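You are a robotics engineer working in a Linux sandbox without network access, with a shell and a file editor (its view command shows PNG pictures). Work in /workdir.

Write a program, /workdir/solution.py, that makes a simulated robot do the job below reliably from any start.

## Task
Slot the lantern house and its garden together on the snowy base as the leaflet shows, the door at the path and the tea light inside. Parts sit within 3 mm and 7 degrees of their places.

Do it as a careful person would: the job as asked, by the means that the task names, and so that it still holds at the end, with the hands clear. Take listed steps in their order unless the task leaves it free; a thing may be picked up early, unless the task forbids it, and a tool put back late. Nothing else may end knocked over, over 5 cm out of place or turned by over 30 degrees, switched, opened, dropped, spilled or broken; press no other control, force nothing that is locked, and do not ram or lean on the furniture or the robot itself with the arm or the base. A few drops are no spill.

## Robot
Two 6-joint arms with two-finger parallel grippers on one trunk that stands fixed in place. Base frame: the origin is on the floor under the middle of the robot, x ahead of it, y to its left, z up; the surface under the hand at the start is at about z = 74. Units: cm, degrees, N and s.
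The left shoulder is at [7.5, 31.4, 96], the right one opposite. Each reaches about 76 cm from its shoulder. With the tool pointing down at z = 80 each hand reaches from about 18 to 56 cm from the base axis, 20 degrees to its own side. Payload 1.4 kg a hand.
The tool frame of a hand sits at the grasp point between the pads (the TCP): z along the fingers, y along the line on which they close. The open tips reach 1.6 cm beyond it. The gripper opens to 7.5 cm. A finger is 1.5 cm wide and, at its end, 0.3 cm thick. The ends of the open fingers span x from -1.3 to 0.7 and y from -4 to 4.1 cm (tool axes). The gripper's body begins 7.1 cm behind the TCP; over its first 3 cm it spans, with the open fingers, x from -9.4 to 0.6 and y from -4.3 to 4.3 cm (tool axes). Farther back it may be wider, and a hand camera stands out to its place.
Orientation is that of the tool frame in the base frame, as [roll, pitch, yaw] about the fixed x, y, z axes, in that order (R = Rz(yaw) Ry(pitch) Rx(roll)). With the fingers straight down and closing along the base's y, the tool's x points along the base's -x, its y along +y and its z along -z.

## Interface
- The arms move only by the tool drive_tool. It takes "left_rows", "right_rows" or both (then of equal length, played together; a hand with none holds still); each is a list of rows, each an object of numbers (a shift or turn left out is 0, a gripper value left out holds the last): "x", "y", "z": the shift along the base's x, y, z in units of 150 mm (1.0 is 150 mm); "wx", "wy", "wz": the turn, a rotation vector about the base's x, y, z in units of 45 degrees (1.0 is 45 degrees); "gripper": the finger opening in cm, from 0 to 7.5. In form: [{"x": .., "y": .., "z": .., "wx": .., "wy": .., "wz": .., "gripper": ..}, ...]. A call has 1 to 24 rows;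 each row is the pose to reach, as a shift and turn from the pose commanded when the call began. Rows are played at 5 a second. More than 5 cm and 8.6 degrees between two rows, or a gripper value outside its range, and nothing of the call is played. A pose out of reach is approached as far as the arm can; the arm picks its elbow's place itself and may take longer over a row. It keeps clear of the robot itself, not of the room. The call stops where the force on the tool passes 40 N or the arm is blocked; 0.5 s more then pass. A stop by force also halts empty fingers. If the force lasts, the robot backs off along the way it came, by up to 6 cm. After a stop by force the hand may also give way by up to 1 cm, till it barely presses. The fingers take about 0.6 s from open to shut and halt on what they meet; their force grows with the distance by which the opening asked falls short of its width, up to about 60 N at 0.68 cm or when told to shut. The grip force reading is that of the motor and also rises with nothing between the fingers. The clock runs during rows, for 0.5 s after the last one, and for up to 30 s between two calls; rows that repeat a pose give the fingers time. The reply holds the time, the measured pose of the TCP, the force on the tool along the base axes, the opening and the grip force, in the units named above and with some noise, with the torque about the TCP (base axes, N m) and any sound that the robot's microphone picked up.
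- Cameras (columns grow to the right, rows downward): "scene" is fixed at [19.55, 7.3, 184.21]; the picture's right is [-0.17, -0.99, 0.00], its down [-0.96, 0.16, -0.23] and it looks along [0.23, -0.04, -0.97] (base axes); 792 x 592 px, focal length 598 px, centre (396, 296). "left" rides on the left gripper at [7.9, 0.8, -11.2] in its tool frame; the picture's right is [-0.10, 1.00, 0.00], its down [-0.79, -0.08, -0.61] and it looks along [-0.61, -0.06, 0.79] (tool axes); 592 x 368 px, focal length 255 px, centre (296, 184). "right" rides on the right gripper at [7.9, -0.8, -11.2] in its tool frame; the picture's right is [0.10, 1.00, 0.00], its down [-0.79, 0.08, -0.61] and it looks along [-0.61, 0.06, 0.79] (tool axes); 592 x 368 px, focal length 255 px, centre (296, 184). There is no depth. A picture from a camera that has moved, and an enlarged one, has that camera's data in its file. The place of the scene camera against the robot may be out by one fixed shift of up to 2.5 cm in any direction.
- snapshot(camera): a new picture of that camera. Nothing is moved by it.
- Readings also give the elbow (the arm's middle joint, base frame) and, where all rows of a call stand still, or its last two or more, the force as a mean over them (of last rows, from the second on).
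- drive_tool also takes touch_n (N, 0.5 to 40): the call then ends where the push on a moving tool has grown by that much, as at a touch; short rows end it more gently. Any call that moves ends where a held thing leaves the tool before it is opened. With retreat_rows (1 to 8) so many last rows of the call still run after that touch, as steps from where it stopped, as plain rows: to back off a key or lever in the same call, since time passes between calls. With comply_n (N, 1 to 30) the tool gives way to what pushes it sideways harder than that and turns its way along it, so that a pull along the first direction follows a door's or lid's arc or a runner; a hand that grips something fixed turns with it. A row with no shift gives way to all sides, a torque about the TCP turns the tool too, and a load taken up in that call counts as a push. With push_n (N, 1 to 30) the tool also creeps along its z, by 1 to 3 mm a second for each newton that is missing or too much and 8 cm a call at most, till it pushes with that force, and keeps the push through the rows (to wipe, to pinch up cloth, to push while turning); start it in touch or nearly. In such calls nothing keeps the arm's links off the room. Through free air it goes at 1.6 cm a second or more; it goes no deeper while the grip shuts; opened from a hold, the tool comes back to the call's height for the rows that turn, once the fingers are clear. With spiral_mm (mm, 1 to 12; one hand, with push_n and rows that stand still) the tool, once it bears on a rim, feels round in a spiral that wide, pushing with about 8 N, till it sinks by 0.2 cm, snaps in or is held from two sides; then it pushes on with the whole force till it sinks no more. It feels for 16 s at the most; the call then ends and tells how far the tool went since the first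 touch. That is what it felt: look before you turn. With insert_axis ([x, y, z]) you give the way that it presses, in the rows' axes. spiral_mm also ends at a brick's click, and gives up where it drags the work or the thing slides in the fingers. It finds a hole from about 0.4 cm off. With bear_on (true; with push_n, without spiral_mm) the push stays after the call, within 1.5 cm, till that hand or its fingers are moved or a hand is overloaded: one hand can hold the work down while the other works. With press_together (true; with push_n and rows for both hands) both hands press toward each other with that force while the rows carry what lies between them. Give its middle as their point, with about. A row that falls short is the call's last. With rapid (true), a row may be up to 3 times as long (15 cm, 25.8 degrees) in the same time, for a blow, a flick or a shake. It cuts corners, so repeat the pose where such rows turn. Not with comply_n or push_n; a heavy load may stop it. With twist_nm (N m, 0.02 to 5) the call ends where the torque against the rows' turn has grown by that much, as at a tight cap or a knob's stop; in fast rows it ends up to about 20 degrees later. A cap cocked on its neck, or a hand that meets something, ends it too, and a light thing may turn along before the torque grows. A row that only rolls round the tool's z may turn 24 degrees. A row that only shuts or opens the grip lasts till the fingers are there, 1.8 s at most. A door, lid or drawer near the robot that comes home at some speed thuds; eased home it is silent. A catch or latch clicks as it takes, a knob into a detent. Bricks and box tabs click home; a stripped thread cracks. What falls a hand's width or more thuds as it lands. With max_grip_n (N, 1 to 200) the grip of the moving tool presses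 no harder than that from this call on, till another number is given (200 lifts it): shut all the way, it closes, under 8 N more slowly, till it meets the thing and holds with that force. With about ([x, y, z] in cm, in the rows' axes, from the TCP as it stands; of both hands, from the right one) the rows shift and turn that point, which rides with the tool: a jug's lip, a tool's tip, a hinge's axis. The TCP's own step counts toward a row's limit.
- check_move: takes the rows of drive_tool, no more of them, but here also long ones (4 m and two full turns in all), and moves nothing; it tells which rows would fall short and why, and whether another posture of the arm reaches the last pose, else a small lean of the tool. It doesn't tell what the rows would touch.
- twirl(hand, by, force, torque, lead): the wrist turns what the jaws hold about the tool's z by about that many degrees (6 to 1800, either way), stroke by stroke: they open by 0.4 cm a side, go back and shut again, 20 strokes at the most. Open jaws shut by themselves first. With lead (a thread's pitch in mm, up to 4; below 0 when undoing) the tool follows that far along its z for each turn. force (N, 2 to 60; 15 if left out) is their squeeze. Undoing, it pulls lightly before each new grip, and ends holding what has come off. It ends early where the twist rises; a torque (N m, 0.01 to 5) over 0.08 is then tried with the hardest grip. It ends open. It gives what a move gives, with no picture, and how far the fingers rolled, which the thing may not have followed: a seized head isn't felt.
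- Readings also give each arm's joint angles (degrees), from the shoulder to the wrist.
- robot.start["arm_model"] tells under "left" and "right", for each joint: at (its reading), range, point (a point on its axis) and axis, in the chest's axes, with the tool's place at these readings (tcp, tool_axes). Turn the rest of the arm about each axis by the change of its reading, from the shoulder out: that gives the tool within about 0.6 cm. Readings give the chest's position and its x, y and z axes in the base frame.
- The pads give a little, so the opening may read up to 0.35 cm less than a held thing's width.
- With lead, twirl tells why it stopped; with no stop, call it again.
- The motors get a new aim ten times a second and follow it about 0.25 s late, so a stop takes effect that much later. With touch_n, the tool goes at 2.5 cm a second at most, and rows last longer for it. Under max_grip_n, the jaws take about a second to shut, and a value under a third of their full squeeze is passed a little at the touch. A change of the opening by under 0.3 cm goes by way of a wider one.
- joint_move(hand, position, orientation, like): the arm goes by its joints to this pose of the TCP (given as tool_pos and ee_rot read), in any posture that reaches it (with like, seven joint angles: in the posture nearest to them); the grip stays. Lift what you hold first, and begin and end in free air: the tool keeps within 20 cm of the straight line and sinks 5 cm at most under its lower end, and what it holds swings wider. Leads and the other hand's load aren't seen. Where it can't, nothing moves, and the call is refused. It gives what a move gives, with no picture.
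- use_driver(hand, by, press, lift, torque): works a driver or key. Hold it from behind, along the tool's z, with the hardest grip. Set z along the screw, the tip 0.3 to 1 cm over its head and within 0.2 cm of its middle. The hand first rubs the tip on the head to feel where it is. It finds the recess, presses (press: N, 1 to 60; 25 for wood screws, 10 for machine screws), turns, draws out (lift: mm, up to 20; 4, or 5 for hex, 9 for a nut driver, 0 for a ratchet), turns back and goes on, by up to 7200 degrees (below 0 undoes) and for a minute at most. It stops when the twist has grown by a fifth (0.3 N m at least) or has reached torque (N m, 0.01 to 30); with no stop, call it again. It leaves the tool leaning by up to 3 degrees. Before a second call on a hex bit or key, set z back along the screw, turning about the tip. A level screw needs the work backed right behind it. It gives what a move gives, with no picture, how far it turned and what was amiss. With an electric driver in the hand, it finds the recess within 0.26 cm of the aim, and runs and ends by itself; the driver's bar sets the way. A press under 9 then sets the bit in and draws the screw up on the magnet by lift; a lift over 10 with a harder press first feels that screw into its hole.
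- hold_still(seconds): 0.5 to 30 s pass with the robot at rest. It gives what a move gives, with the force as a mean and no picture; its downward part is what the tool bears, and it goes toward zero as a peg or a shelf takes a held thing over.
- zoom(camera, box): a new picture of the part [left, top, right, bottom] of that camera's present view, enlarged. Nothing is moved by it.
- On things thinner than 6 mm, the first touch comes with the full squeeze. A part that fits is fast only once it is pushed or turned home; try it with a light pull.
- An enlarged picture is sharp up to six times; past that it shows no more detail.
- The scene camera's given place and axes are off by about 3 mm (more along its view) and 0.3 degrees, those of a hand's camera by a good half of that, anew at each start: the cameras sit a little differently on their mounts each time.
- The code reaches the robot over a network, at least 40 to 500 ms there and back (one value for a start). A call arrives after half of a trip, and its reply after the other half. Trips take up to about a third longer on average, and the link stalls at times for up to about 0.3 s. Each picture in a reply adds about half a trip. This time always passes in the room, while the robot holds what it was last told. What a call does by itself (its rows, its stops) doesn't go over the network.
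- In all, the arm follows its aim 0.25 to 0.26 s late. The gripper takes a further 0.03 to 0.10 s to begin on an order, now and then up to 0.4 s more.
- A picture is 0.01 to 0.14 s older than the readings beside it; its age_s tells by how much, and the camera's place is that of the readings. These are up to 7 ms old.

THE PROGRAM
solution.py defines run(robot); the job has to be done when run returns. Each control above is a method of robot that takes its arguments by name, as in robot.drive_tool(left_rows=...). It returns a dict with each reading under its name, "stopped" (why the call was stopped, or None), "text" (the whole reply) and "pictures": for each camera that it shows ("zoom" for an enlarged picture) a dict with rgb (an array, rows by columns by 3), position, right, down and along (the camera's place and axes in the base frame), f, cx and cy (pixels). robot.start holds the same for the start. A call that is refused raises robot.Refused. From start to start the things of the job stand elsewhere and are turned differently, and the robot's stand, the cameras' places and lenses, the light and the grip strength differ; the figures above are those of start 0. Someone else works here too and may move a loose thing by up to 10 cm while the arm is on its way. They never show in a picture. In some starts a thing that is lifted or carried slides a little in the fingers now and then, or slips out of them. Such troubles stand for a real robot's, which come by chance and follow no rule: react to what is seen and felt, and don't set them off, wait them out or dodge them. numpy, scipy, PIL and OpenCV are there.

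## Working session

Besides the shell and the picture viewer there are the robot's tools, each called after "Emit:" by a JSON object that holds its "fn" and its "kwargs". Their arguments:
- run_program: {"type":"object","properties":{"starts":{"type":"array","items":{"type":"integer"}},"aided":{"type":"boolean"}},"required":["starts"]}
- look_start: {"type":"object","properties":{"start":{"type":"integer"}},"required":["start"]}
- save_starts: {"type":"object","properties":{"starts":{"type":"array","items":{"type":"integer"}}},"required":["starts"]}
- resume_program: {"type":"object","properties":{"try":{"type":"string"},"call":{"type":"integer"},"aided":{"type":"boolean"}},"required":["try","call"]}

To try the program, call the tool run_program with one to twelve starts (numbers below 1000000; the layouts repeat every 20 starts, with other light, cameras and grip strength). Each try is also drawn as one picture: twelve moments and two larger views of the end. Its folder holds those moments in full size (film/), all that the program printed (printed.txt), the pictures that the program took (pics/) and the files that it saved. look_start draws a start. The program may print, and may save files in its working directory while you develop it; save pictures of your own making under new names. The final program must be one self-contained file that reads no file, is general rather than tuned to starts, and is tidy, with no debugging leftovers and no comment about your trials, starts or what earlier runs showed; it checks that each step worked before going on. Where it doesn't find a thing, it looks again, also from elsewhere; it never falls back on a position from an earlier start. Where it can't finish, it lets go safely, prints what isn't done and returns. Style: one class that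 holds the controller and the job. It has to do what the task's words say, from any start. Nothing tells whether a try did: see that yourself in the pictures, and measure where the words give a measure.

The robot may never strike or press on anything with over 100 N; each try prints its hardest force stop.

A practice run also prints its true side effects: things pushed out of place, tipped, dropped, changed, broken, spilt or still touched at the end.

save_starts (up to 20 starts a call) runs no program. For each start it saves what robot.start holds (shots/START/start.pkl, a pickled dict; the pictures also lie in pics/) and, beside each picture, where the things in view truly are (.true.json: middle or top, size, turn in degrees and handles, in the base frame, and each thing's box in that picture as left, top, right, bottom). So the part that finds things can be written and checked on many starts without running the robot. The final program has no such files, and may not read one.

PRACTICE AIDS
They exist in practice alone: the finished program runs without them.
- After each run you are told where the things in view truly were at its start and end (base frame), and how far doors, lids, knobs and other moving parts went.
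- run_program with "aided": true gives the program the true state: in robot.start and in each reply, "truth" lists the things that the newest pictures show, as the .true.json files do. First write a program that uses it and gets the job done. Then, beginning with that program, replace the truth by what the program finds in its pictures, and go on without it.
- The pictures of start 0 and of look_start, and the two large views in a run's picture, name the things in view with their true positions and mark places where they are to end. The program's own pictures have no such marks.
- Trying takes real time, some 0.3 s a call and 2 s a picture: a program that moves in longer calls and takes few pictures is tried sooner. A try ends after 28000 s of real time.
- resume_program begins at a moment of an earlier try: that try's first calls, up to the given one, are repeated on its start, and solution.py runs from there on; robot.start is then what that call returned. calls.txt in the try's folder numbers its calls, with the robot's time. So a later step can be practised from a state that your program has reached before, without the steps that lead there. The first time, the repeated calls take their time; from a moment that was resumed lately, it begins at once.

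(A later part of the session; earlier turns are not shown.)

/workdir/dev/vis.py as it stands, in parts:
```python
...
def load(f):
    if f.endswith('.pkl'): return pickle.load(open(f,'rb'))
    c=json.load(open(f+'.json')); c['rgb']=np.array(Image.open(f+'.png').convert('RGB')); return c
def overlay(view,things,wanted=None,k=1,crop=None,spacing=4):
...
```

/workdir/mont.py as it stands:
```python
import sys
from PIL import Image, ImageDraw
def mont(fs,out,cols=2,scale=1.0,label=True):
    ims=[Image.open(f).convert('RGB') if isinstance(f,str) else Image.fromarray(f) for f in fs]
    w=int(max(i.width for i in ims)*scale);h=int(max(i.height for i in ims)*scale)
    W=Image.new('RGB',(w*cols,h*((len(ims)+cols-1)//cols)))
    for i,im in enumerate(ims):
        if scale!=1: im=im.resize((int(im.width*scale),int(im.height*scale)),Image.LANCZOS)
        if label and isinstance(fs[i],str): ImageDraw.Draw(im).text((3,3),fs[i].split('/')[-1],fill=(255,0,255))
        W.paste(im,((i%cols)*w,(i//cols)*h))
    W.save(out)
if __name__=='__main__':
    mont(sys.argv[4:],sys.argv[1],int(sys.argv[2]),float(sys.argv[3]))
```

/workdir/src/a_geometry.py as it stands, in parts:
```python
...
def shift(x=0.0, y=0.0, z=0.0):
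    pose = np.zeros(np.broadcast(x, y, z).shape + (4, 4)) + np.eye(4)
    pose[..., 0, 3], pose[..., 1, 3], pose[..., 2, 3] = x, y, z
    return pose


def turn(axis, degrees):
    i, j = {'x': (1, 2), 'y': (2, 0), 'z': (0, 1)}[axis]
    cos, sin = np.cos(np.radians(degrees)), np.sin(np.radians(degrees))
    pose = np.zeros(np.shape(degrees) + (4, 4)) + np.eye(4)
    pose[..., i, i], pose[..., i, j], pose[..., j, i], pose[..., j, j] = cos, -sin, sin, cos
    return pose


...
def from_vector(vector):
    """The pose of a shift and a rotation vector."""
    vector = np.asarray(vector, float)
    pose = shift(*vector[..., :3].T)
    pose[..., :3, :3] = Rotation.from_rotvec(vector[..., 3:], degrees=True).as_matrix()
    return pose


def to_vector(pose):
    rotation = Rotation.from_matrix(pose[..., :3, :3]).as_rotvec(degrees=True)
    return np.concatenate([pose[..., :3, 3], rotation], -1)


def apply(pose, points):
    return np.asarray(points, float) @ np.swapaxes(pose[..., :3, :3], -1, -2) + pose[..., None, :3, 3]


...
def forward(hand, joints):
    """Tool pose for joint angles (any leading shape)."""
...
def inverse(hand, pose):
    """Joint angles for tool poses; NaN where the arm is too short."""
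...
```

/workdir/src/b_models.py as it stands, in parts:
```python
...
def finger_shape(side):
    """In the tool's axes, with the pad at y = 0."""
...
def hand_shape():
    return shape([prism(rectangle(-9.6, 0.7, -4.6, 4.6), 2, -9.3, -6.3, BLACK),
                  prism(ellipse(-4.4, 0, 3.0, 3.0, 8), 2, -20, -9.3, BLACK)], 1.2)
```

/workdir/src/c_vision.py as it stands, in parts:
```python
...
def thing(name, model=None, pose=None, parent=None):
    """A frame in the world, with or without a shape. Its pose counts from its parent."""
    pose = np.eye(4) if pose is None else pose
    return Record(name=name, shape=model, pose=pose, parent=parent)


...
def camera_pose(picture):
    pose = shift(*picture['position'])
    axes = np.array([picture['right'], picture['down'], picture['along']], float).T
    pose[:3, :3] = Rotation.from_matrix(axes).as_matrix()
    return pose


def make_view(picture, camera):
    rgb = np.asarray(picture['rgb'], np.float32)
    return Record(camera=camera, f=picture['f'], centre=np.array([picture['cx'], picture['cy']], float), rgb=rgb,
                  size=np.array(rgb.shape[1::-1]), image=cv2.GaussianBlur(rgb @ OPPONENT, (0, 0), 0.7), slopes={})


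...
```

```bash
cd /workdir; cat > dev/err7.py <<'E'
exec(open('/workdir/dev/vis.py').read())
for st in (15,7,22,44):
    D=pickle.load(open(f'/workdir/dev/reg_007_start{st}.pkl','rb'))
    for h in SIDE:
        E=[d for d in D if d['h']==h and 'pose' in d['f'] and d['sh']>.6]
        q=np.array([inverse(h,d['R']) for d in E]); qt=np.array([inverse(h,d['true']) for d in E])
        qr=np.delete(np.array([d['q'] for d in E]),2,1)
        print(st,h,'ik check',abs(q-qr).max(0),' dq mean',(qt-q).mean(0),'sd',(qt-q).std(0))
        # model: joint offsets + camera mount
        from scipy.optimize import least_squares
        TR=np.array([d['true'] for d in E])
        def res(p,raw=False):
            M=forward(h,q+p[:6])@from_vector(p[6:12])
            v=to_vector(inv(M)@TR)
            return v if raw else np.r_[(v*[10,10,10,4,4,4]).ravel(),p[:6]/3,p[6:9]/.2,p[9:12]/.3]
        p=least_squares(res,np.zeros(12)).x
        print('    off',p[:6],'mount',p[6:],'rms',res(p,True).std(0))
        if st in(15,):
            M=TR@inv(from_vector(p[6:12])); dq=inverse(h,M)-q-p[:6]
            for i in range(len(q)): print('        ',q[i].round(0),np.sign(q[i]-q[i-1]).astype(int),dq[i])
E
python3 dev/err7.py
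```

```text
15 left ik check [0.06 0.08 0.1  0.11 0.06 0.07]  dq mean [ 0.21  0.22 -1.17  1.13 -0.26 -1.84] sd [0.2  0.64 0.84 0.23 0.24 0.24]
    off [ 0.01  0.2  -0.58  0.51 -0.23 -1.97] mount [ 0.14 -0.22 -0.25  0.04  0.15  0.06] rms [0.05 0.1  0.1  0.11 0.22 0.09]
         [ -8.  12. 110.  60.  98. 100.] [-1  1 -1 -1 -1 -1] [-0.08 -0.58  0.44 -0.09 -0.41 -0.11]
         [  3.  17. 103.  60.  90.  15.] [ 1  1 -1 -1 -1 -1] [ 0.09 -0.16  0.09 -0.16 -0.1   0.08]
         [17. 27. 88. 64. 97. 86.] [ 1  1 -1  1  1  1] [ 0.07 -0.06 -0.13  0.24  0.2   0.05]
         [ 44.  36.  73.  64.  87. -27.] [ 1  1 -1  1 -1 -1] [-0.08  0.48 -0.48  0.26  0.17 -0.18]
         [ 16.  21.  98.  50.  68. -63.] [-1 -1  1 -1 -1 -1] [ 0.11  0.05 -0.17  0.19  0.23  0.13]
         [ 42.  38.  68.  78. 104. 109.] [ 1  1 -1  1  1  1] [ 0.01  0.34 -0.39  0.14  0.22 -0.03]
         [ -0.  12. 107.  49.  73. -56.] [-1 -1  1 -1 -1 -1] [ 0.08 -0.26  0.31 -0.2  -0.02  0.18]
         [ 22.  13. 104.  53.  72. -61.] [ 1  1 -1  1 -1 -1] [ 0.15 -0.03  0.03 -0.04  0.08 -0.  ]
         [ 1. 21. 98. 59. 94. 74.] [-1  1 -1  1  1  1] [ 0.1  -0.5   0.42 -0.17  0.14  0.08]
         [  1.  -7. 125.  63. 102.  91.] [-1 -1  1  1  1  1] [ 0.29 -0.13  0.03  0.16 -0.15  0.28]
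         [ 53.  38.  68.  79. 110. 107.] [ 1  1 -1  1  1  1] [-0.16  0.66 -0.64  0.17  0.14 -0.1 ]
         [ 25.  -4. 122.  68. 112. 105.] [-1 -1  1 -1  1 -1] [-0.07  0.08 -0.15  0.13 -0.04  0.19]
15 right ik check [0.07 0.15 0.14 0.14 0.07 0.07]  dq mean [-1.64  3.87 -4.89  6.09 -0.85 -3.5 ] sd [0.3  1.07 2.39 1.41 0.25 0.36]
    off [-1.6   2.63 -2.24  4.03 -0.54 -3.37] mount [-0.16  0.03 -0.26 -0.5   0.47 -0.04] rms [0.28 0.2  0.23 0.23 0.33 0.12]
         [42. 35. 73. 52. 93. 10.] [ 1 -1  1 -1  1  1] [ 0.19  0.34 -0.44  0.44  0.06  0.01]
         [ 47.  29.  86.  63.  84. -72.] [ 1 -1  1  1 -1 -1] [-0.62 -0.39  0.66 -0.19 -0.11 -0.53]
         [54. 31. 82. 56. 93. 14.] [ 1  1 -1 -1  1  1] [-0.48 -0.26  0.57  0.3   0.12 -0.54]
         [24. 22. 93. 59. 99. 56.] [-1 -1  1  1  1  1] [ 0.82  0.71 -0.91  0.48  0.61  1.01]
         [ 42.  17.  99.  46.  82. -23.] [ 1 -1  1 -1 -1 -1] [-0.29 -0.14  0.86 -0.28 -0.24 -0.45]
         [ 34.  38.  68.  62.  87. -11.] [-1  1 -1  1  1  1] [ 0.09  1.01 -2.12  1.49  0.03  0.16]
         [ 21.   9. 111.  49.  85. -25.] [-1 -1  1 -1 -1 -1] [ 0.06  0.65 -0.03 -0.52 -0.28  0.2 ]
         [ 20.   6. 117.  51.  77. -63.] [-1 -1  1  1 -1 -1] [-0.1   0.53  0.1  -0.53 -0.45 -0.03]
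         [ 35.  52.  48.  79.  89. -28.] [ 1  1 -1  1  1  1] [ 0.21  1.81 -4.23  2.42  0.05  0.09]
         [46. 34. 76. 50. 97. 19.] [ 1 -1  1 -1  1  1] [-0.04  0.22 -0.86  0.15 -0.05 -0.25]
         [ 36.  43.  63.  69.  87. -31.] [-1  1 -1  1 -1 -1] [-0.01  0.82 -2.13  1.39  0.04  0.03]
7 left ik check [0.07 0.13 0.15 0.11 0.06 0.08]  dq mean [ 0.64  0.14 -0.49  0.79  0.37 -1.39] sd [0.41 0.51 0.55 0.32 0.3  0.47]
    off [ 0.35  0.15 -0.64  0.87  0.44 -1.57] mount [ 0.31 -0.21 -0.01  0.24  0.14  0.05] rms [0.11 0.1  0.1  0.18 0.28 0.08]
7 right ik check [0.08 0.11 0.23 0.15 0.06 0.06]  dq mean [-1.09  1.58 -1.42  1.87 -1.43 -2.65] sd [0.14 0.47 0.97 0.61 0.13 0.17]
    off [-1.06  1.23 -0.49  1.14 -1.49 -2.61] mount [-0.07 -0.06 -0.12  0.05  0.17 -0.02] rms [0.09 0.08 0.09 0.12 0.21 0.18]
22 left ik check [0.1  0.1  0.16 0.14 0.11 0.12]  dq mean [ 1.66 -3.36  3.7  -4.14  1.5  -1.95] sd [0.37 0.36 0.98 0.92 0.34 0.35]
    off [ 1.69 -2.26  4.12 -5.54  1.4  -1.94] mount [ 0.01  0.03 -0.86 -0.21  0.1   0.01] rms [0.15 0.19 0.29 0.31 0.2  0.11]
22 right ik check [0.08 0.1  0.18 0.15 0.06 0.09]  dq mean [-0.14 -2.47  4.11 -4.09 -1.87 -0.72] sd [0.37 0.46 0.98 0.69 0.29 0.25]
    off [-0.17 -1.5   3.18 -3.69 -1.96 -0.77] mount [ 0.02  0.06 -0.22  0.19 -0.3  -0.02] rms [0.15 0.18 0.27 0.36 0.22 0.18]
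44 left ik check [0.07 0.23 0.37 0.21 0.05 0.11]  dq mean [-1.2   1.53 -2.22  2.94 -1.84  1.41] sd [0.48 0.39 0.74 0.59 0.25 0.46]
    off [-1.18  1.58 -2.48  2.88 -1.7   1.45] mount [ 0.37  0.12 -0.01  0.2   0.3  -0.04] rms [0.15 0.13 0.17 0.18 0.23 0.17]
44 right ik check [0.05 0.13 0.24 0.17 0.08 0.05]  dq mean [-0.09  3.33 -5.44  4.64  1.77  0.62] sd [0.43 1.33 2.73 1.51 0.24 0.47]
    off [-0.2   1.8  -2.26  2.77  1.82  0.53] mount [-0.45  0.02 -0.13 -0.17  0.29  0.  ] rms [0.08 0.12 0.08 0.14 0.14 0.15]
```

```bash
cd /workdir; cat > dev/err7b.py <<'E'
exec(open('/workdir/dev/vis.py').read())
from scipy.optimize import least_squares
def axes(h,q):
    # joint axes & points
    side=SIDE[h]; out=[]
    M=shift(SHOULDER_X, side*SHOULDER_Y, SHOULDER_Z)
    return out
for st in (15,7,22,44):
    D=pickle.load(open(f'/workdir/dev/reg_007_start{st}.pkl','rb'))
    for h in SIDE:
        E=[d for d in D if d['h']==h and 'pose' in d['f'] and d['sh']>.6]
        q=np.array([inverse(h,d['R']) for d in E]); TR=np.array([d['true'] for d in E]); R=np.array([d['R'] for d in E])
        Sw=turn('z',-SIDE[h]*q[:,0])[:,:3,:3]
        dp=np.einsum('nji,nj->ni',Sw,TR[:,:3,3]-R[:,:3,3]); dw=np.einsum('nji,nj->ni',Sw,to_vector(TR@inv(R))[:,3:])
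        if st in (15,22) and h=='right' or st==22:
            print(st,h)
            for i in np.argsort(q[:,1]): print('   ',q[i].round(0),dp[i],dw[i])
        sg=np.sign(q-np.roll(q,1,0))
        for name in ('off','off+world','off+world+sag','off+world+back','all'):
            def res(p,raw=False):
                qq=q+p[:6]
                if 'sag' in name or name=='all':
                    rr=np.hypot(R[:,0,3]-6,R[:,1,3]-30*SIDE[h])/30-1; r2=(np.sin(np.radians(q[:,1]+q[:,2]-13.78)))
                    qq=qq+np.outer(rr,[0,p[18],p[19],p[20],0,0])
                if 'back' in name or name=='all': qq=qq+sg*p[21:27]
                M=forward(h,qq)@from_vector(p[6:12])
                if 'world' in name or name=='all': M=shift(6,30*SIDE[h],96)@from_vector(p[12:18])@shift(-6,-30*SIDE[h],-96)@M
                v=to_vector(inv(M)@TR)
                return v if raw else np.r_[(v*[15,15,15,6,6,6]).ravel(),p[:6]/3,p[6:9]/.2,p[9:12]/.3,p[12:15]/1,p[15:18]/1,p[18:21]/2,p[21:27]/.3]
            p=least_squares(res,np.zeros(27)).x
            if name in('off+world','all'): print(st,h,name,'off',p[:6],'mount',p[6:12],'world',p[12:18],p[18:] if name=='all' else '','\n         rms',res(p,True).std(0))
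E
python3 dev/err7b.py
```

```text
15 left off+world off [-0.24  0.51  0.53 -0.53 -0.49 -2.22] mount [ 0.13 -0.23 -0.2   0.11  0.18  0.06] world [ 0.07 -0.18  0.49  0.2  -0.49  0.03]  
         rms [0.04 0.04 0.03 0.06 0.14 0.09]
15 left all off [-0.28  0.64  1.06 -1.24 -0.49 -2.27] mount [ 0.15 -0.21 -0.16  0.09  0.22  0.06] world [ 0.09 -0.21  0.82  0.21 -0.47  0.03] [-0.32  0.44 -0.01  0.04 -0.03  0.04  0.04  0.05 -0.02] 
         rms [0.04 0.02 0.03 0.06 0.11 0.07]
15 right
    [ 20.   6. 117.  51.  77. -63.] [-0.37 -0.59 -0.32] [0.57 4.31 1.84]
    [ 21.   9. 111.  49.  85. -25.] [-0.37 -0.74 -0.42] [0.58 4.82 1.84]
    [ 42.  17.  99.  46.  82. -23.] [-0.88 -1.2  -0.75] [0.03 4.95 2.15]
    [24. 22. 93. 59. 99. 56.] [-0.65 -0.69 -0.35] [0.46 4.94 1.64]
    [ 47.  29.  86.  63.  84. -72.] [-0.88 -1.23 -0.45] [0.47 4.66 1.76]
    [54. 31. 82. 56. 93. 14.] [-1.21 -1.6  -0.54] [0.52 5.54 1.96]
    [46. 34. 76. 50. 97. 19.] [-0.61 -1.39 -0.6 ] [0.07 4.66 2.15]
    [42. 35. 73. 52. 93. 10.] [-0.89 -1.22 -0.9 ] [0.04 5.34 2.12]
    [ 34.  38.  68.  62.  87. -11.] [-0.59 -1.2  -0.47] [0.36 5.18 1.87]
    [ 36.  43.  63.  69.  87. -31.] [-0.57 -1.2  -0.28] [0.54 4.94 1.83]
    [ 35.  52.  48.  79.  89. -28.] [-0.51 -1.04 -0.19] [0.84 5.   1.92]
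15 right off+world off [-0.09  0.41  1.08  3.61 -1.02 -1.88] mount [ 0.    0.01  0.12 -0.13  0.13 -0.02] world [ 1.83 -0.15  0.21 -0.19 -0.44 -0.01]  
         rms [0.12 0.07 0.06 0.12 0.25 0.11]
15 right all off [-0.16  0.17  1.51  3.54 -1.09 -1.96] mount [ 0.    0.01  0.08 -0.11  0.11 -0.02] world [ 1.91 -0.05  0.19 -0.26 -0.44 -0.02] [-0.18  0.09 -0.23  0.08 -0.01 -0.11 -0.02  0.02  0.02] 
         rms [0.12 0.05 0.06 0.11 0.21 0.07]
7 left off+world off [ 0.06  0.53  0.92 -0.41  0.23 -1.83] mount [ 0.25 -0.21 -0.15  0.32  0.17  0.06] world [ 0.23 -0.22  0.34  0.16 -0.75 -0.01]  
         rms [0.04 0.04 0.03 0.13 0.13 0.09]
7 left all off [ 0.01  0.56  0.94 -0.42  0.2  -1.88] mount [ 0.25 -0.21 -0.13  0.33  0.16  0.05] world [ 0.25 -0.25  0.37  0.2  -0.77 -0.  ] [-0.45  0.53 -0.25  0.03 -0.01  0.01 -0.02 -0.01 -0.01] 
         rms [0.03 0.04 0.03 0.13 0.12 0.09]
7 right off+world off [-0.67  0.74  0.47  1.04 -2.61 -2.14] mount [-0.07 -0.11 -0.06  0.13  0.14 -0.  ] world [ 0.53 -0.12 -0.07 -0.66 -1.   -0.07]  
         rms [0.03 0.06 0.02 0.11 0.1  0.11]
7 right all off [-0.7   0.51  0.92  0.88 -2.33 -2.2 ] mount [-0.1  -0.08 -0.04  0.06  0.03 -0.01] world [ 0.6   0.02 -0.03 -0.4  -0.96 -0.08] [ 0.21  0.1   0.18  0.06 -0.03 -0.05 -0.05 -0.06  0.01] 
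         rms [0.02 0.05 0.02 0.09 0.07 0.1 ]
22 left
    [ 12.  -4. 122.  65. 101. 103.] [ 0.11 -0.6   0.51] [ 0.91 -3.26 -3.34]
    [  1.  13. 109.  61.  97. 109.] [-0.08 -0.48  0.59] [ 0.84 -3.76 -3.65]
    [  8.  13. 106.  47.  74. -48.] [0.11 0.03 0.74] [ 2.15 -4.73 -2.88]
    [ 28.  18.  98.  52.  73. -55.] [ 0.42 -0.52  0.64] [ 2.06 -4.62 -3.13]
    [ 10.  19. 100.  60.  91.  23.] [-0.08 -0.3   0.31] [ 1.29 -3.69 -3.55]
    [ 9. 23. 95. 61. 95. 82.] [-0.15 -0.6   0.51] [ 1.55 -3.76 -3.53]
    [ 23.  24.  93.  49.  70. -57.] [ 0.32 -0.29  0.67] [ 2.18 -4.76 -2.77]
    [23. 32. 81. 67. 98. 92.] [ 0.04 -1.01  0.5 ] [ 1.43 -3.4  -3.59]
    [ 38.  33.  77.  53.  80. -29.] [ 0.39 -0.7   0.64] [ 2.38 -4.1  -3.01]
    [49. 35. 74. 53. 96. 19.] [ 0.31 -1.09  0.56] [ 2.43 -3.29 -3.01]
    [ 48.  47.  56.  71.  88. -23.] [ 0.6  -0.96  0.31] [ 1.74 -3.69 -3.51]
    [ 44.  51.  48.  79.  84. -74.] [ 0.74 -0.97  0.48] [ 1.38 -4.05 -3.52]
22 left off+world off [ 0.38  0.1  -0.2  -3.52  0.88 -3.06] mount [ 0.21 -0.01 -0.25 -0.01  0.09  0.03] world [-1.48 -0.16  0.11  0.3  -0.38 -0.04]  
         rms [0.04 0.05 0.02 0.08 0.16 0.11]
22 left all off [ 0.34 -0.05 -0.26 -3.31  0.91 -3.11] mount [ 0.21 -0.   -0.14 -0.01  0.07  0.03] world [-1.44 -0.22  0.11  0.26 -0.38 -0.04] [-0.33  0.75 -0.36  0.04  0.05  0.04 -0.03 -0.02 -0.02] 
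         rms [0.04 0.04 0.03 0.09 0.16 0.1 ]
22 right
    [ 11.   4. 118.  53.  76. -72.] [-0.16  0.29  0.01] [ 2.15 -3.24  0.56]
    [ 12.   7. 113.  49.  83. -33.] [-0.13  0.27  0.04] [ 1.96 -2.95  0.83]
    [ 36.  11. 106.  46.  80. -29.] [-0.03  0.58  0.04] [ 1.33 -2.59  1.27]
    [17. 19. 97. 57. 98. 49.] [ 0.    0.18 -0.01] [ 2.14 -2.51  0.72]
    [ 42.  23.  96.  60.  84. -77.] [-0.08  0.57 -0.31] [ 1.81 -2.57  0.51]
    [49. 23. 93. 52. 92.  9.] [ 0.06  0.65 -0.27] [ 1.46 -2.28  1.03]
    [37. 29. 83. 49. 92.  5.] [ 0.01  0.55 -0.04] [ 1.24 -2.43  1.46]
    [ 29.  33.  76.  60.  86. -16.] [-0.01  0.34 -0.09] [ 1.71 -2.64  1.04]
    [56. 42. 65. 55. 87. -7.] [ 0.14  0.6  -0.31] [ 1.26 -2.16  1.32]
    [36. 49. 50. 77. 98. 64.] [ 0.11  0.43 -0.17] [ 1.62 -2.31  0.74]
    [ 40.  49.  54.  77.  90. -57.] [ 0.01  0.35 -0.43] [ 1.99 -2.31  0.43]
    [ 50.  52.  48.  82.  98. 102.] [ 0.24  0.49 -0.31] [ 1.74 -1.9   0.51]
22 right off+world off [-0.84  0.68  0.89 -3.27 -2.83 -1.3 ] mount [ 0.01  0.14  0.08  0.   -0.04 -0.04] world [-0.99 -0.27  0.22 -0.3  -1.07 -0.09]  
         rms [0.04 0.04 0.02 0.09 0.08 0.08]
22 right all off [-0.82  0.19  0.78 -2.8  -2.71 -1.29] mount [ 0.01  0.14  0.13 -0.01 -0.05 -0.04] world [-0.92 -0.22  0.01 -0.2  -1.01 -0.09] [ 0.55 -0.09 -0.07  0.03 -0.03 -0.01 -0.01 -0.04 -0.04] 
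         rms [0.03 0.03 0.02 0.06 0.09 0.07]
44 left off+world off [-0.55  0.76 -0.89  3.1  -2.19  2.01] mount [ 0.27  0.17 -0.22  0.09  0.16 -0.05] world [ 0.8   0.35 -0.74  0.3  -0.98  0.06]  
         rms [0.06 0.05 0.03 0.14 0.16 0.17]
44 left all off [-0.53  0.94 -1.33  3.59 -2.28  2.04] mount [ 0.28  0.2  -0.16  0.1   0.17 -0.05] world [ 0.85  0.38 -0.77  0.4  -1.03  0.06] [-0.72  1.16 -0.94  0.05 -0.01  0.02 -0.06 -0.01 -0.08] 
         rms [0.05 0.05 0.03 0.1  0.12 0.15]
44 right off+world off [ 0.22  0.93 -0.69  2.81  1.34  1.01] mount [-0.42 -0.04 -0.14 -0.08  0.23  0.02] world [ 0.75 -0.03 -0.4  -0.1  -0.82  0.02]  
         rms [0.05 0.05 0.04 0.08 0.08 0.11]
44 right all off [ 0.22  0.17 -0.79  3.49  1.51  0.99] mount [-0.41 -0.03 -0.14 -0.11  0.26  0.02] world [ 0.89  0.09 -0.79  0.04 -0.75  0.02] [ 0.52  0.18 -0.28  0.05 -0.04 -0.03 -0.03  0.02 -0.03] 
         rms [0.04 0.04 0.03 0.09 0.06 0.09]
```

```bash
cd /workdir; cat > dev/step7.py <<'E'
exec(open('/workdir/dev/vis.py').read())
for st,h in ((15,'left'),(15,'right'),(22,'left'),(44,'right')):
    D=pickle.load(open(f'/workdir/dev/reg_007_start{st}.pkl','rb'))
    E=[d for d in D if d['h']==h][3:21]
    print(st,h)
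    for d in E:
        e=E[0]
        print('  cmd',10*(d['cmd']-e['cmd'])[:3,3],'read-cmd',10*(d['R']-d['cmd'])[:3,3],to_vector(d['R']@inv(d['cmd']))[3:].round(1),'true-read',(10*((d['true']-e['true'])-(d['R']-e['R']))[:3,3]).round(1),d['force'])
for st in (15,7,22,44):
    D=pickle.load(open(f'/workdir/dev/reg_007_start{st}.pkl','rb'))
    for h in SIDE:
        E=[d for d in D if d['h']==h and 'pose' in d['f']]
        v=np.array([np.r_[10*(d['R']-d['cmd'])[:3,3],to_vector(d['R']@inv(d['cmd']))[3:]] for d in E]); print(st,h,v.mean(0),v.std(0), np.std([d['force'] for d in E],0))
E
python3 dev/step7.py
```

```text
15 left
  cmd [0. 0. 0.] read-cmd [-0.5   0.5   0.01] [-0.1 -0.1 -0. ] true-read [0. 0. 0.] [-1.6, 1.5, -0.4]
  cmd [1. 0. 0.] read-cmd [0.   0.1  0.71] [-0.2 -0.2  0.1] true-read [-0.5 -0.6 -0. ] [-2.8, 0.9, -0.7]
  cmd [2. 0. 0.] read-cmd [ 0.6  -0.1   0.51] [-0.2 -0.2  0.2] true-read [-0.2 -1.2 -0.2] [-1.5, 2.7, -0.3]
  cmd [3. 0. 0.] read-cmd [-0.4  -0.1   0.51] [-0.2 -0.2  0.2] true-read [-0.5 -1.  -0.3] [-1.7, 1.0, -0.1]
  cmd [2. 0. 0.] read-cmd [-0.2  -0.2   0.21] [-0.1 -0.1  0.1] true-read [-0.3 -0.5 -0.1] [0.0, -0.8, 0.4]
  cmd [1. 0. 0.] read-cmd [-0.1  -0.5  -0.29] [-0.  -0.   0.1] true-read [ 0.1 -0.  -0.1] [-0.2, 0.9, 0.2]
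  cmd [0. 0. 0.] read-cmd [-0.1  -0.7  -0.59] [ 0.1  0.  -0. ] true-read [ 0.6  0.7 -0.4] [-2.0, 1.6, -0.5]
  cmd [0. 1. 0.] read-cmd [-0.8   0.1  -0.79] [0.1 0.  0.1] true-read [-0.1  0.1 -0.6] [1.1, -0.9, -0.2]
  cmd [0. 2. 0.] read-cmd [-1.    0.4  -0.49] [0.1 0.1 0.2] true-read [-0.7 -0.5 -0.4] [0.8, -0.7, 0.3]
  cmd [0. 3. 0.] read-cmd [-1.5  -0.3  -0.19] [0.1 0.1 0.2] true-read [-0.8 -0.4 -0.6] [1.3, -0.7, 0.3]
  cmd [0. 2. 0.] read-cmd [-1.1   0.6  -0.39] [0.1 0.  0.2] true-read [-0.9 -0.5 -0.3] [1.0, -0.9, 0.9]
  cmd [0. 1. 0.] read-cmd [-1.1   0.8   0.11] [-0.  -0.   0.1] true-read [-0.4  0.  -0.4] [-0.3, 1.6, 0.7]
  cmd [0. 0. 0.] read-cmd [ 0.   -0.5   0.61] [-0.2 -0.2 -0. ] true-read [ 0.4  0.5 -0.1] [-2.6, 1.2, -0.4]
  cmd [0. 0. 1.] read-cmd [-0.1  -0.6  -0.19] [-0.2 -0.2 -0. ] true-read [ 0.7  0.5 -0.4] [0.8, 0.4, 0.7]
  cmd [0. 0. 2.] read-cmd [ 0.2  -1.1   0.51] [-0.2 -0.3 -0. ] true-read [ 0.3  0.5 -0.2] [-0.8, 1.5, -0.3]
  cmd [0. 0. 1.] read-cmd [0.1  0.2  0.31] [-0.1 -0.1  0.1] true-read [0.  0.1 0.1] [-2.2, 2.3, 0.2]
  cmd [0. 0. 0.] read-cmd [0.2  0.2  0.41] [-0.1 -0.1  0.1] true-read [-0.   0.5 -0.1] [-0.3, -0.2, 0.9]
  cmd [ 0.  0. -1.] read-cmd [ 0.1  -0.8   0.71] [-0.1 -0.1  0.1] true-read [ 0.5  0.5 -0.4] [2.2, -1.6, 0.4]
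15 right
  cmd [0. 0. 0.] read-cmd [-0.43  0.01 -0.53] [0.  0.1 0. ] true-read [0. 0. 0.] [1.9, 1.2, -0.5]
  cmd [1. 0. 0.] read-cmd [-0.63 -0.79 -0.83] [ 0.   0.3 -0.3] true-read [-1.   0.8  0.1] [0.3, 0.6, -0.7]
  cmd [2. 0. 0.] read-cmd [-0.73 -0.29 -0.33] [ 0.2  0.1 -0.3] true-read [-0.7  1.   0.7] [0.5, -0.2, 0.1]
  cmd [3. 0. 0.] read-cmd [-1.03 -0.59 -0.03] [ 0.2  0.1 -0.4] true-read [-0.9  0.9  0.5] [-0.2, -0.6, 0.2]
  cmd [2. 0. 0.] read-cmd [-0.03 -0.59 -0.03] [ 0.2  0.1 -0.4] true-read [-1.   0.8 -0.3] [-1.2, -1.0, -1.0]
  cmd [1. 0. 0.] read-cmd [-0.53  0.11 -0.03] [ 0.2  0.1 -0.2] true-read [ 0.1 -0.2 -0.6] [1.3, 1.6, 0.8]
  cmd [0. 0. 0.] read-cmd [-0.93  0.21 -0.53] [ 0.1  0.2 -0.2] true-read [ 0.8 -0.3  0.3] [0.4, 1.5, 0.5]
  cmd [0. 1. 0.] read-cmd [-0.03 -0.19  0.37] [ 0.2  0.1 -0.2] true-read [ 0.7 -0.4  0.2] [-2.1, -2.3, -0.7]
  cmd [0. 2. 0.] read-cmd [0.27 0.11 0.67] [ 0.3 -0.  -0.2] true-read [ 0.8 -0.4  0.1] [1.1, 0.4, 0.8]
  cmd [0. 3. 0.] read-cmd [-0.03  0.81  0.77] [ 0.3  0.1 -0.1] true-read [ 0.8 -0.5  0.3] [-0.4, -1.9, -0.2]
  cmd [0. 2. 0.] read-cmd [-0.83 -0.09 -0.53] [ 0.1  0.2 -0.2] true-read [0.2 0.1 0. ] [1.4, 1.6, -0.8]
  cmd [0. 1. 0.] read-cmd [-0.73  0.61 -0.53] [ 0.1  0.2 -0.3] true-read [0.  0.2 0. ] [2.6, 2.6, 0.4]
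  cmd [0. 0. 0.] read-cmd [ 0.17  0.41 -0.63] [ 0.1  0.2 -0.3] true-read [-0.8  0.9  0.2] [-0.2, 1.8, 1.0]
  cmd [0. 0. 1.] read-cmd [ 0.47  0.21 -1.33] [ 0.1  0.2 -0.4] true-read [-1.   0.8  0.1] [0.0, -0.1, 0.5]
  cmd [0. 0. 2.] read-cmd [-0.33  0.61 -1.23] [ 0.2  0.1 -0.3] true-read [-0.4  0.4 -0.1] [-0.3, 0.4, -0.7]
  cmd [0. 0. 1.] read-cmd [ 0.17  0.41 -0.13] [ 0.2  0.1 -0.3] true-read [-0.7  0.8  0.3] [1.2, 0.4, 0.3]
  cmd [0. 0. 0.] read-cmd [-0.23  0.41  0.67] [ 0.1  0.2 -0.3] true-read [-0.3  0.5  0.3] [0.9, 0.7, -0.1]
  cmd [ 0.  0. -1.] read-cmd [-0.33 -0.19  0.27] [ 0.1  0.2 -0.3] true-read [-0.2  0.6  0.5] [0.7, 0.8, 0.3]
22 left
  cmd [0. 0. 0.] read-cmd [0.1  1.   0.51] [-0.1 -0.2  0.2] true-read [0. 0. 0.] [-0.6, 0.3, -0.8]
  cmd [1. 0. 0.] read-cmd [-0.4   0.3  -0.29] [-0.1 -0.2  0.2] true-read [0.  0.3 0.4] [-2.3, 2.8, -1.6]
  cmd [2. 0. 0.] read-cmd [ 0.3  -0.2   0.41] [-0.2 -0.3  0.3] true-read [-0.3  0.1  0.5] [-0.9, 0.4, 0.6]
  cmd [3. 0. 0.] read-cmd [0.1  0.1  0.01] [-0.2 -0.3  0.3] true-read [-0.4  0.4  0.4] [-1.6, 1.1, 0.5]
  cmd [2. 0. 0.] read-cmd [ 0.    1.2  -1.49] [-0.  -0.1  0.3] true-read [0.  0.3 0.1] [1.4, -1.2, 0.2]
  cmd [1. 0. 0.] read-cmd [ 0.5   0.5  -1.19] [-0.  -0.1  0.2] true-read [ 0.6  1.  -0.4] [-0.3, 0.2, -1.0]
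  cmd [0. 0. 0.] read-cmd [ 0.8   0.8  -0.79] [-0.  -0.1  0.2] true-read [ 1.   1.1 -0.1] [2.0, -2.1, 0.3]
  cmd [0. 1. 0.] read-cmd [ 0.    0.7  -0.99] [ 0.1 -0.1  0.2] true-read [ 0.8  0.8 -0.1] [3.0, -2.6, 0.7]
  cmd [0. 2. 0.] read-cmd [ 0.1   0.7  -0.69] [ 0.1 -0.1  0.2] true-read [ 0.3  0.5 -0.3] [1.3, -2.2, 0.4]
  cmd [0. 3. 0.] read-cmd [-0.2   0.5  -0.49] [ 0.1 -0.1  0.3] true-read [0.1 0.7 0.2] [1.1, -1.7, 0.9]
  cmd [0. 2. 0.] read-cmd [-0.3   0.    0.51] [-0.1 -0.2  0.2] true-read [0.3 1.  0. ] [-1.7, 1.5, -0.7]
  cmd [0. 1. 0.] read-cmd [-0.3   0.6   0.71] [-0.2 -0.3  0.1] true-read [0.9 1.4 0.5] [-0.5, 1.5, -0.1]
  cmd [0. 0. 0.] read-cmd [0.5  0.5  0.61] [-0.2 -0.3  0.1] true-read [1.1 1.2 0. ] [-3.1, 3.3, -1.1]
  cmd [0. 0. 1.] read-cmd [0.4  0.3  0.31] [-0.2 -0.4  0.1] true-read [1.4 1.3 0.4] [-0.7, 1.6, 0.2]
  cmd [0. 0. 2.] read-cmd [ 0.3   0.1  -0.19] [-0.2 -0.4  0.1] true-read [1.5 1.4 0.4] [-1.0, 1.2, -1.1]
  cmd [0. 0. 1.] read-cmd [0.2  0.   0.61] [-0.2 -0.4  0.1] true-read [1.7 1.4 0.5] [-0.2, 0.9, 1.0]
  cmd [0. 0. 0.] read-cmd [-0.1   0.2   0.91] [-0.2 -0.3 -0. ] true-read [1.6 1.5 0.4] [-0.4, 0.5, 0.3]
  cmd [ 0.  0. -1.] read-cmd [0.4  0.8  0.81] [-0.1 -0.2  0.1] true-read [1.2 1.3 0.5] [0.5, -0.4, 0.7]
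44 right
  cmd [0. 0. 0.] read-cmd [ 1.2   0.98 -0.69] [ 0.3 -0.1  0.4] true-read [0. 0. 0.] [4.0, 1.6, 0.9]
  cmd [1. 0. 0.] read-cmd [ 0.5  -0.22  0.01] [-0.  -0.1 -0.1] true-read [-0.7  0.5  0.1] [-1.5, -1.0, -0.2]
  cmd [2. 0. 0.] read-cmd [-0.    0.68  0.11] [ 0.  0. -0.] true-read [-0.6  0.6  0.4] [-3.8, -2.5, -1.1]
  cmd [3. 0. 0.] read-cmd [0.6  0.18 0.91] [ 0.  -0.1 -0.1] true-read [-0.7  1.   0.2] [-2.3, -1.1, -0.2]
  cmd [2. 0. 0.] read-cmd [ 0.2   0.28 -0.29] [-0.1  0.2 -0. ] true-read [-0.3  0.3 -0.2] [1.0, 0.2, -0.4]
  cmd [1. 0. 0.] read-cmd [-0.5  -0.32 -1.59] [-0.1  0.3 -0.1] true-read [-0.7  0.3 -0.2] [2.8, 0.5, -0.9]
  cmd [0. 0. 0.] read-cmd [-0.7  -0.22 -1.19] [-0.1  0.3  0. ] true-read [-0.5 -0.1 -0.3] [-2.2, -0.9, -0.8]
  cmd [0. 1. 0.] read-cmd [-0.   -0.22 -0.29] [-0.   0.1  0.1] true-read [-0.4 -0.1 -0.3] [-1.2, -0.4, -0.7]
  cmd [0. 2. 0.] read-cmd [-0.5   0.18 -0.19] [-0.   0.1  0.1] true-read [-0.1 -0.6 -0.1] [-0.7, -1.0, -0.5]
  cmd [0. 3. 0.] read-cmd [ 0.1  -0.02  0.11] [0.  0.  0.1] true-read [-0.3 -0.4  0.1] [-1.9, -1.4, -0.1]
  cmd [0. 2. 0.] read-cmd [-0.    0.48  0.01] [ 0.  0. -0.] true-read [-0.4  0.4 -0. ] [1.3, 1.6, -0.1]
  cmd [0. 1. 0.] read-cmd [-0.5   0.98 -0.79] [-0.1  0.2 -0. ] true-read [-0.3  0.8 -0. ] [0.8, 0.5, 2.1]
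  cmd [0. 0. 0.] read-cmd [-0.5   0.68 -0.89] [-0.1  0.3 -0.1] true-read [-0.8  1.7 -0.4] [1.5, 0.5, 1.1]
  cmd [0. 0. 1.] read-cmd [ 0.1   0.48 -0.69] [-0.1  0.2 -0.1] true-read [-0.9  1.7 -0.2] [-2.2, -0.7, -1.7]
  cmd [0. 0. 2.] read-cmd [ 0.2   0.48 -0.69] [-0.1  0.1 -0.1] true-read [-0.9  1.6 -0.3] [4.3, 1.8, 0.6]
  cmd [0. 0. 1.] read-cmd [-0.6   0.78 -0.99] [-0.1  0.2 -0.1] true-read [-0.6  1.2 -0.3] [1.1, 0.9, 0.0]
  cmd [0. 0. 0.] read-cmd [-0.4   0.48 -0.09] [-0.1  0.2 -0.1] true-read [-1.   1.6 -0. ] [-0.4, -1.1, 0.1]
  cmd [ 0.  0. -1.] read-cmd [-0.8   0.68 -0.59] [-0.1  0.3 -0. ] true-read [-0.9  1.2 -0.3] [1.7, 0.3, -0.7]
15 left [ 0.15 -0.12  0.23 -0.05 -0.05  0.04] [0.46 0.54 0.28 0.21 0.12 0.19] [1.89 1.19 0.61]
15 right [ 0.18  0.27 -0.15  0.06 -0.03  0.01] [0.62 0.44 0.88 0.23 0.13 0.13] [2.31 1.7  0.68]
7 left [ 0.2  -0.12  0.11  0.   -0.07 -0.06] [0.31 0.46 0.32 0.16 0.16 0.16] [1.89 1.15 0.58]
7 right [ 0.34  0.11  0.22  0.02 -0.08 -0.02] [0.35 0.41 0.66 0.18 0.16 0.18] [1.68 1.59 0.75]
22 left [ 0.06 -0.03  0.18  0.05 -0.04  0.01] [0.67 0.53 0.38 0.18 0.16 0.18] [2.4  1.34 0.74]
22 right [ 0.03 -0.02 -0.06  0.02  0.01  0.03] [0.67 0.36 0.55 0.14 0.16 0.22] [2.07 1.79 0.74]
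44 left [ 0.23 -0.19  0.21 -0.01 -0.03 -0.06] [0.41 0.59 0.43 0.13 0.17 0.19] [2.66 0.92 0.64]
44 right [ 0.27  0.19  0.07  0.14 -0.08  0.1 ] [0.61 0.52 0.59 0.19 0.09 0.21] [2.12 1.19 0.67]
```

```bash
cd /workdir; cat > dev/fing.py <<'E'
exec(open('/workdir/dev/vis.py').read())
def reading(r,h):
    M=shift(*r[h+'_tool_pos']); M[:3,:3]=Rotation.from_euler('xyz',r[h+'_ee_rot'],degrees=True).as_matrix(); return M
ims=[]
for f in ['007_start15/030_left_fing','007_start15/031_left_fing','007_start15/032_left_fing','007_start7/066_right_fing']:
    d=load(f'/workdir/runs/{f}.pkl'); h='left' if 'left' in f else 'right'
    d['rgb']=(255*(d['rgb']/255.)**0.5).astype(np.uint8)
    R=reading(d['read'],h); mount=inv(R)@camera_pose(d); print(to_vector(mount),d['f'],d['read'][h+'_finger_gap'])
    tool=thing('tool',hand_shape(),R); cam=thing('cam',None,mount,tool); gap=d['read'][h+'_finger_gap']
    fing=[thing('f%d'%s,finger_shape(s),shift(y=s*gap/2),tool) for s in(1,-1)]
    v=make_view(d,cam); ims.append(overlay(v,[tool]+fing,k=2,spacing=8))
mont(ims,'pics/a.png',2,0.8)
E
python3 dev/fing.py
```

```text
[  7.96   0.84 -11.04 -28.33 -31.29  91.68] 679.0 0.01
[  7.93   0.83 -11.05 -28.28 -31.36  91.67] 679.0 0.4
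[  7.91   0.84 -11.05 -28.27 -31.32  91.74] 679.0 4.01
[  7.96  -0.8  -11.3  -30.63 -27.86  81.06] 679.0 7.5
```

View /workdir/pics/a.png

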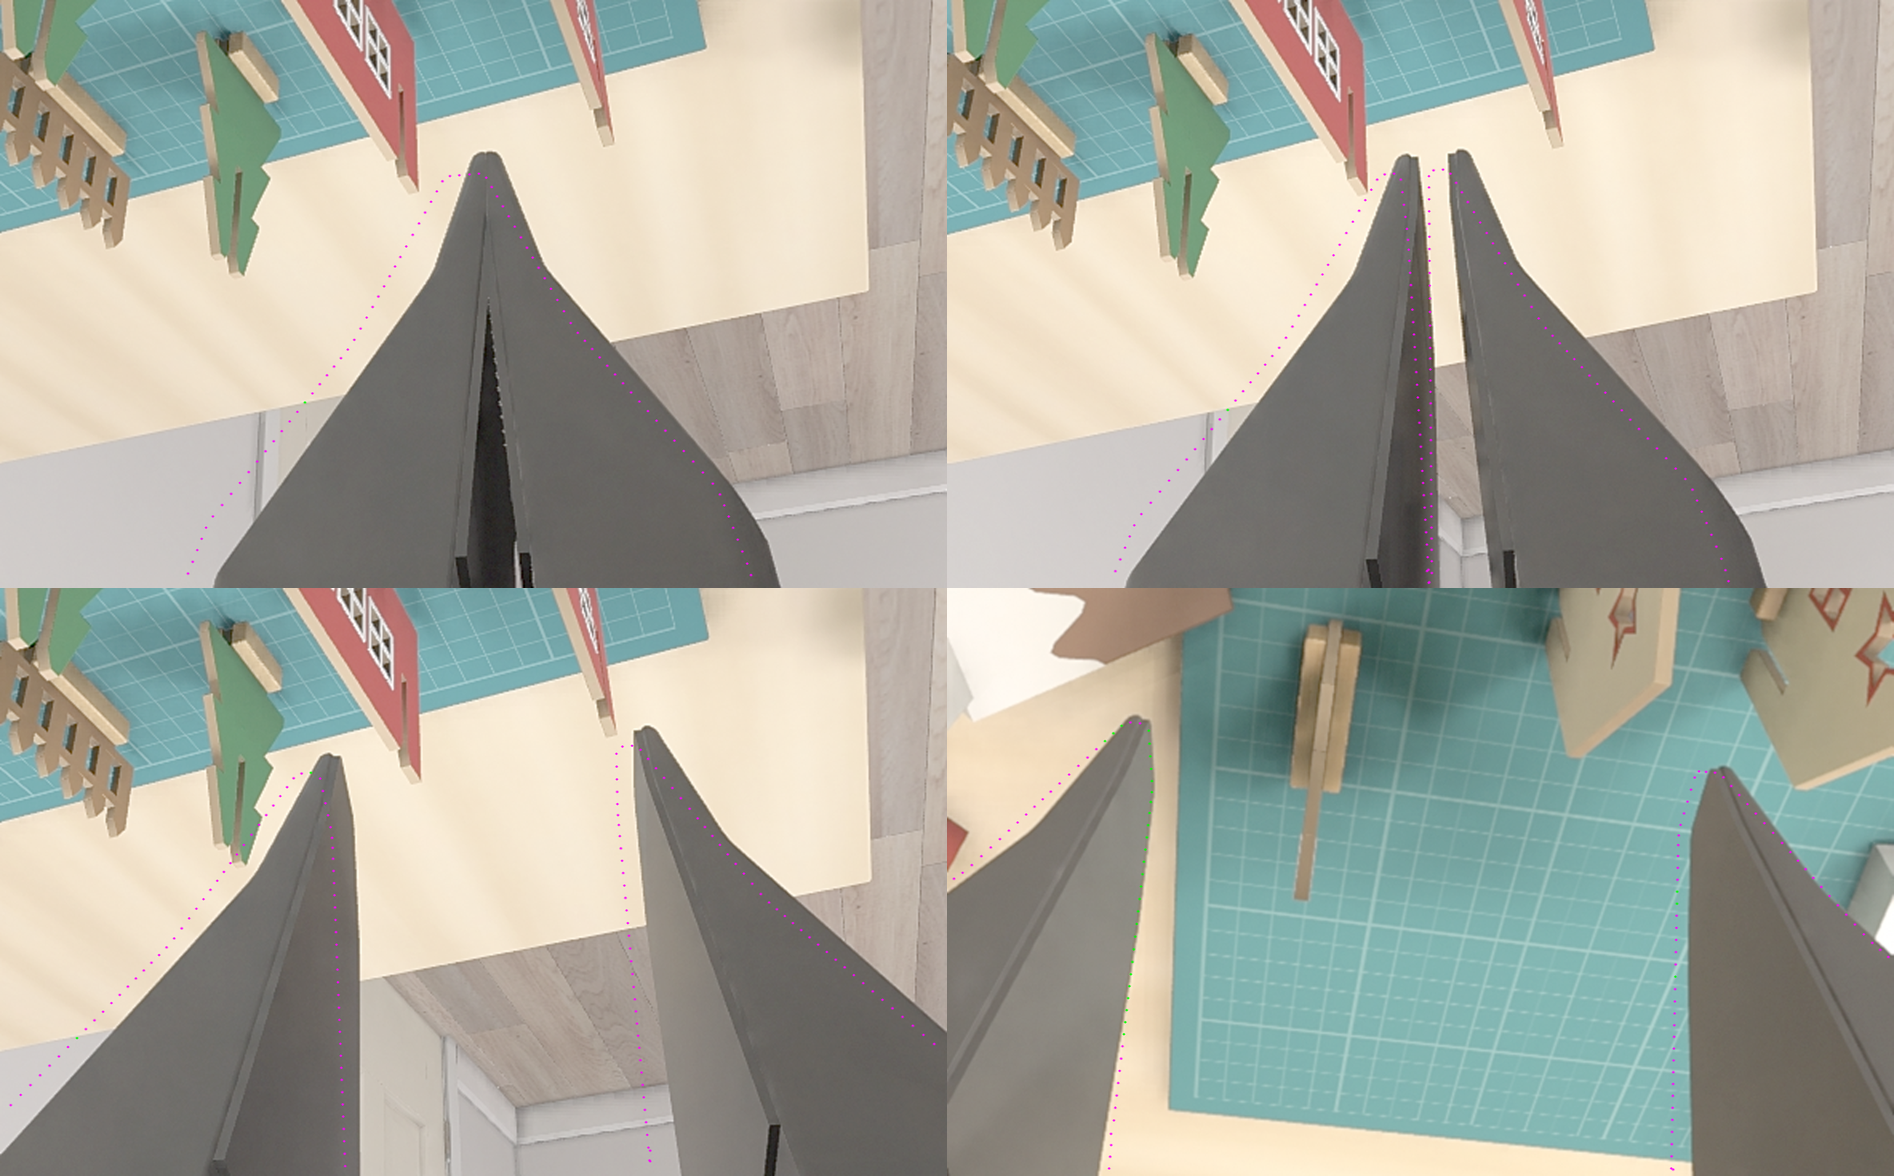

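```bash
cd /workdir; cat > dev/fing2.py <<'E'
exec(open('/workdir/dev/vis.py').read())
from scipy.optimize import least_squares
def reading(r,h):
    M=shift(*r[h+'_tool_pos']); M[:3,:3]=Rotation.from_euler('xyz',r[h+'_ee_rot'],degrees=True).as_matrix(); return M
# polylines of the finger: outer-front edge, inner-back edge (z levels fixed)
Z=np.array([1.6,1.5,1.3,0.8,0.0,-0.6,-1.0,-1.5,-2.5,-3.3,-4.0])
outer0=np.array([.17,.24,.3,.42,.6,.72,.85,1.1,1.6,2.0,2.2]); inner0=(1.6-Z)*0.025; back0=-0.5-(1.6-Z)*0.9
data=[];mounts=[]
for st in (15,7,22,44):
  for h in SIDE:
    fs=sorted(glob.glob(f'/workdir/runs/007_start{st}/*_{h}_fing.pkl')); D=[load(f) for f in fs]
    mounts.append(from_vector(np.mean([to_vector(inv(reading(d['read'],h))@camera_pose(d)) for d in D],0)))
    for d in D:
        g=cv2.GaussianBlur(d['rgb'].astype(np.float32).max(2),(0,0),0.6)
        lo=np.percentile(g[250:],20); m=g<lo+32
        m=cv2.morphologyEx(m.astype(np.uint8),cv2.MORPH_OPEN,np.ones((3,3)))
        n,lab=cv2.connectedComponents(m); keep=np.unique(lab[-3]); keep=keep[keep>0]; m=np.isin(lab,keep)
        sd=ndimage.distance_transform_edt(~m)-ndimage.distance_transform_edt(m); sd=sd-0.5*np.sign(sd)
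        data.append(dict(k=len(mounts)-1,sd=cv2.GaussianBlur(sd,(0,0),0.8),gap=d['read'][h+'_finger_gap'],f=d['f'],c=np.array([d['cx'],d['cy']]),rgb=d['rgb']))
N=len(Z); zz=np.r_[np.linspace(1.6,1.3,5),np.linspace(1.2,-4,40)]
def curves(p,gap):
    outer,inner,back,front=p[:N],p[N:2*N],p[2*N:3*N],p[3*N:4*N]; I=lambda a:np.interp(-zz,-Z,a); out=[]
    for s in(1,-1):
        out.append(np.c_[I(front),s*(gap/2+I(outer)),zz])
        if gap>3: out.append(np.c_[I(back),s*(gap/2+I(inner)),zz][3:])
        out.append(np.c_[np.full(6,front[0]),s*(gap/2+np.linspace(0.03,outer[0],6)),np.full(6,1.6)])
    return np.vstack(out)
p0=np.r_[outer0,inner0,back0,np.full(N,.62),np.zeros(6*len(mounts))]
def pix(p,d):
    M=mounts[d['k']]@from_vector(p[4*N+6*d['k']:4*N+6*d['k']+6]); P=apply(inv(M),curves(p,d['gap'])); return d['c']+d['f']*P[:,:2]/P[:,2:]
def res(p):
    r=[]
    for d in data:
        u=pix(p,d); ok=(u[:,0]>2)&(u[:,0]<590)&(u[:,1]<365)
        r.append(ndimage.map_coordinates(d['sd'],(u[:,1]-.5,u[:,0]-.5),order=1,mode='nearest')*ok)
    m=p[4*N:].reshape(-1,6)
    return np.r_[np.concatenate(r),(m/[.1,.1,.1,.1,.1,.1]).ravel(),(p[:3*N]-p0[:3*N])/.2,(p[3*N]-.62)/.001,np.diff(p[3*N:4*N])/.01,p[N]/.01,np.diff(p[N:2*N]-p0[N:2*N])/.01,np.diff(p[2*N:3*N]-p0[2*N:3*N])/.1]
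p=p0
for sc in (8,2,.8): p=least_squares(res,p,loss='soft_l1' if sc>5 else 'cauchy',f_scale=sc,max_nfev=15,diff_step=None).x
print(np.c_[Z,p[:4*N].reshape(4,N).T]); print(np.array([to_vector(M@from_vector(v)@inv(M)) for M,v in zip(mounts,p[4*N:].reshape(-1,6))]))
print(np.array([(M@from_vector(v)-M)[:3,3] for M,v in zip(mounts,p[4*N:].reshape(-1,6))]))
r=res(p); print(np.median(abs(r)))
ims=[]
for d in data[1::3][:9]:
    im=cv2.resize((255*(d['rgb']/255.)**.6).astype(np.uint8),None,fx=2,fy=2)
    for u in pix(p,d): cv2.circle(im,tuple(int(a) for a in u*32),20,(255,0,255),-1,cv2.LINE_AA,4)
    ims.append(im)
mont(ims,'pics/a.png',3,0.55)
E
time python3 dev/fing2.py
```

```text
[[ 1.6   0.12  0.01 -0.55  0.62]
 [ 1.5   0.11  0.03 -0.65  0.69]
 [ 1.3   0.15  0.03 -0.83  0.82]
 [ 0.8   0.41  0.06 -1.48  0.63]
 [ 0.    0.55  0.1  -2.29  0.62]
 [-0.6   0.66  0.1  -2.65  0.63]
 [-1.    0.72  0.11 -2.98  0.63]
 [-1.5   0.9   0.15 -3.48  0.64]
 [-2.5   1.31  0.18 -4.25  0.64]
 [-3.3   1.66  0.2  -4.95  0.62]
 [-4.    1.96  0.22 -5.57  0.61]]
[[ 0.08 -0.28 -0.36 -0.11  0.39 -0.02]
 [-0.01  0.15  0.2   0.02  0.51  0.18]
 [ 0.21 -0.2  -0.09 -0.06  0.59 -0.29]
 [-0.11 -0.07  0.24 -0.06  0.32  0.12]
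 [ 0.18  0.04 -0.24 -0.2   0.31  0.05]
 [ 0.05  0.12  0.27 -0.03 -0.06 -0.11]
 [ 0.28  0.21  0.01  0.1   0.33 -0.21]
 [-0.4  -0.11  0.04  0.13  0.56  0.05]]
[[ 0.   -0.3  -0.41]
 [-0.11  0.18  0.13]
 [ 0.1  -0.25 -0.17]
 [-0.17 -0.07  0.19]
 [ 0.12  0.01 -0.28]
 [ 0.06  0.1   0.28]
 [ 0.22  0.2  -0.03]
 [-0.51 -0.08 -0.04]]
0.38345345780685053
real	0m48.692s
user	0m52.856s
sys	0m0.584s
```

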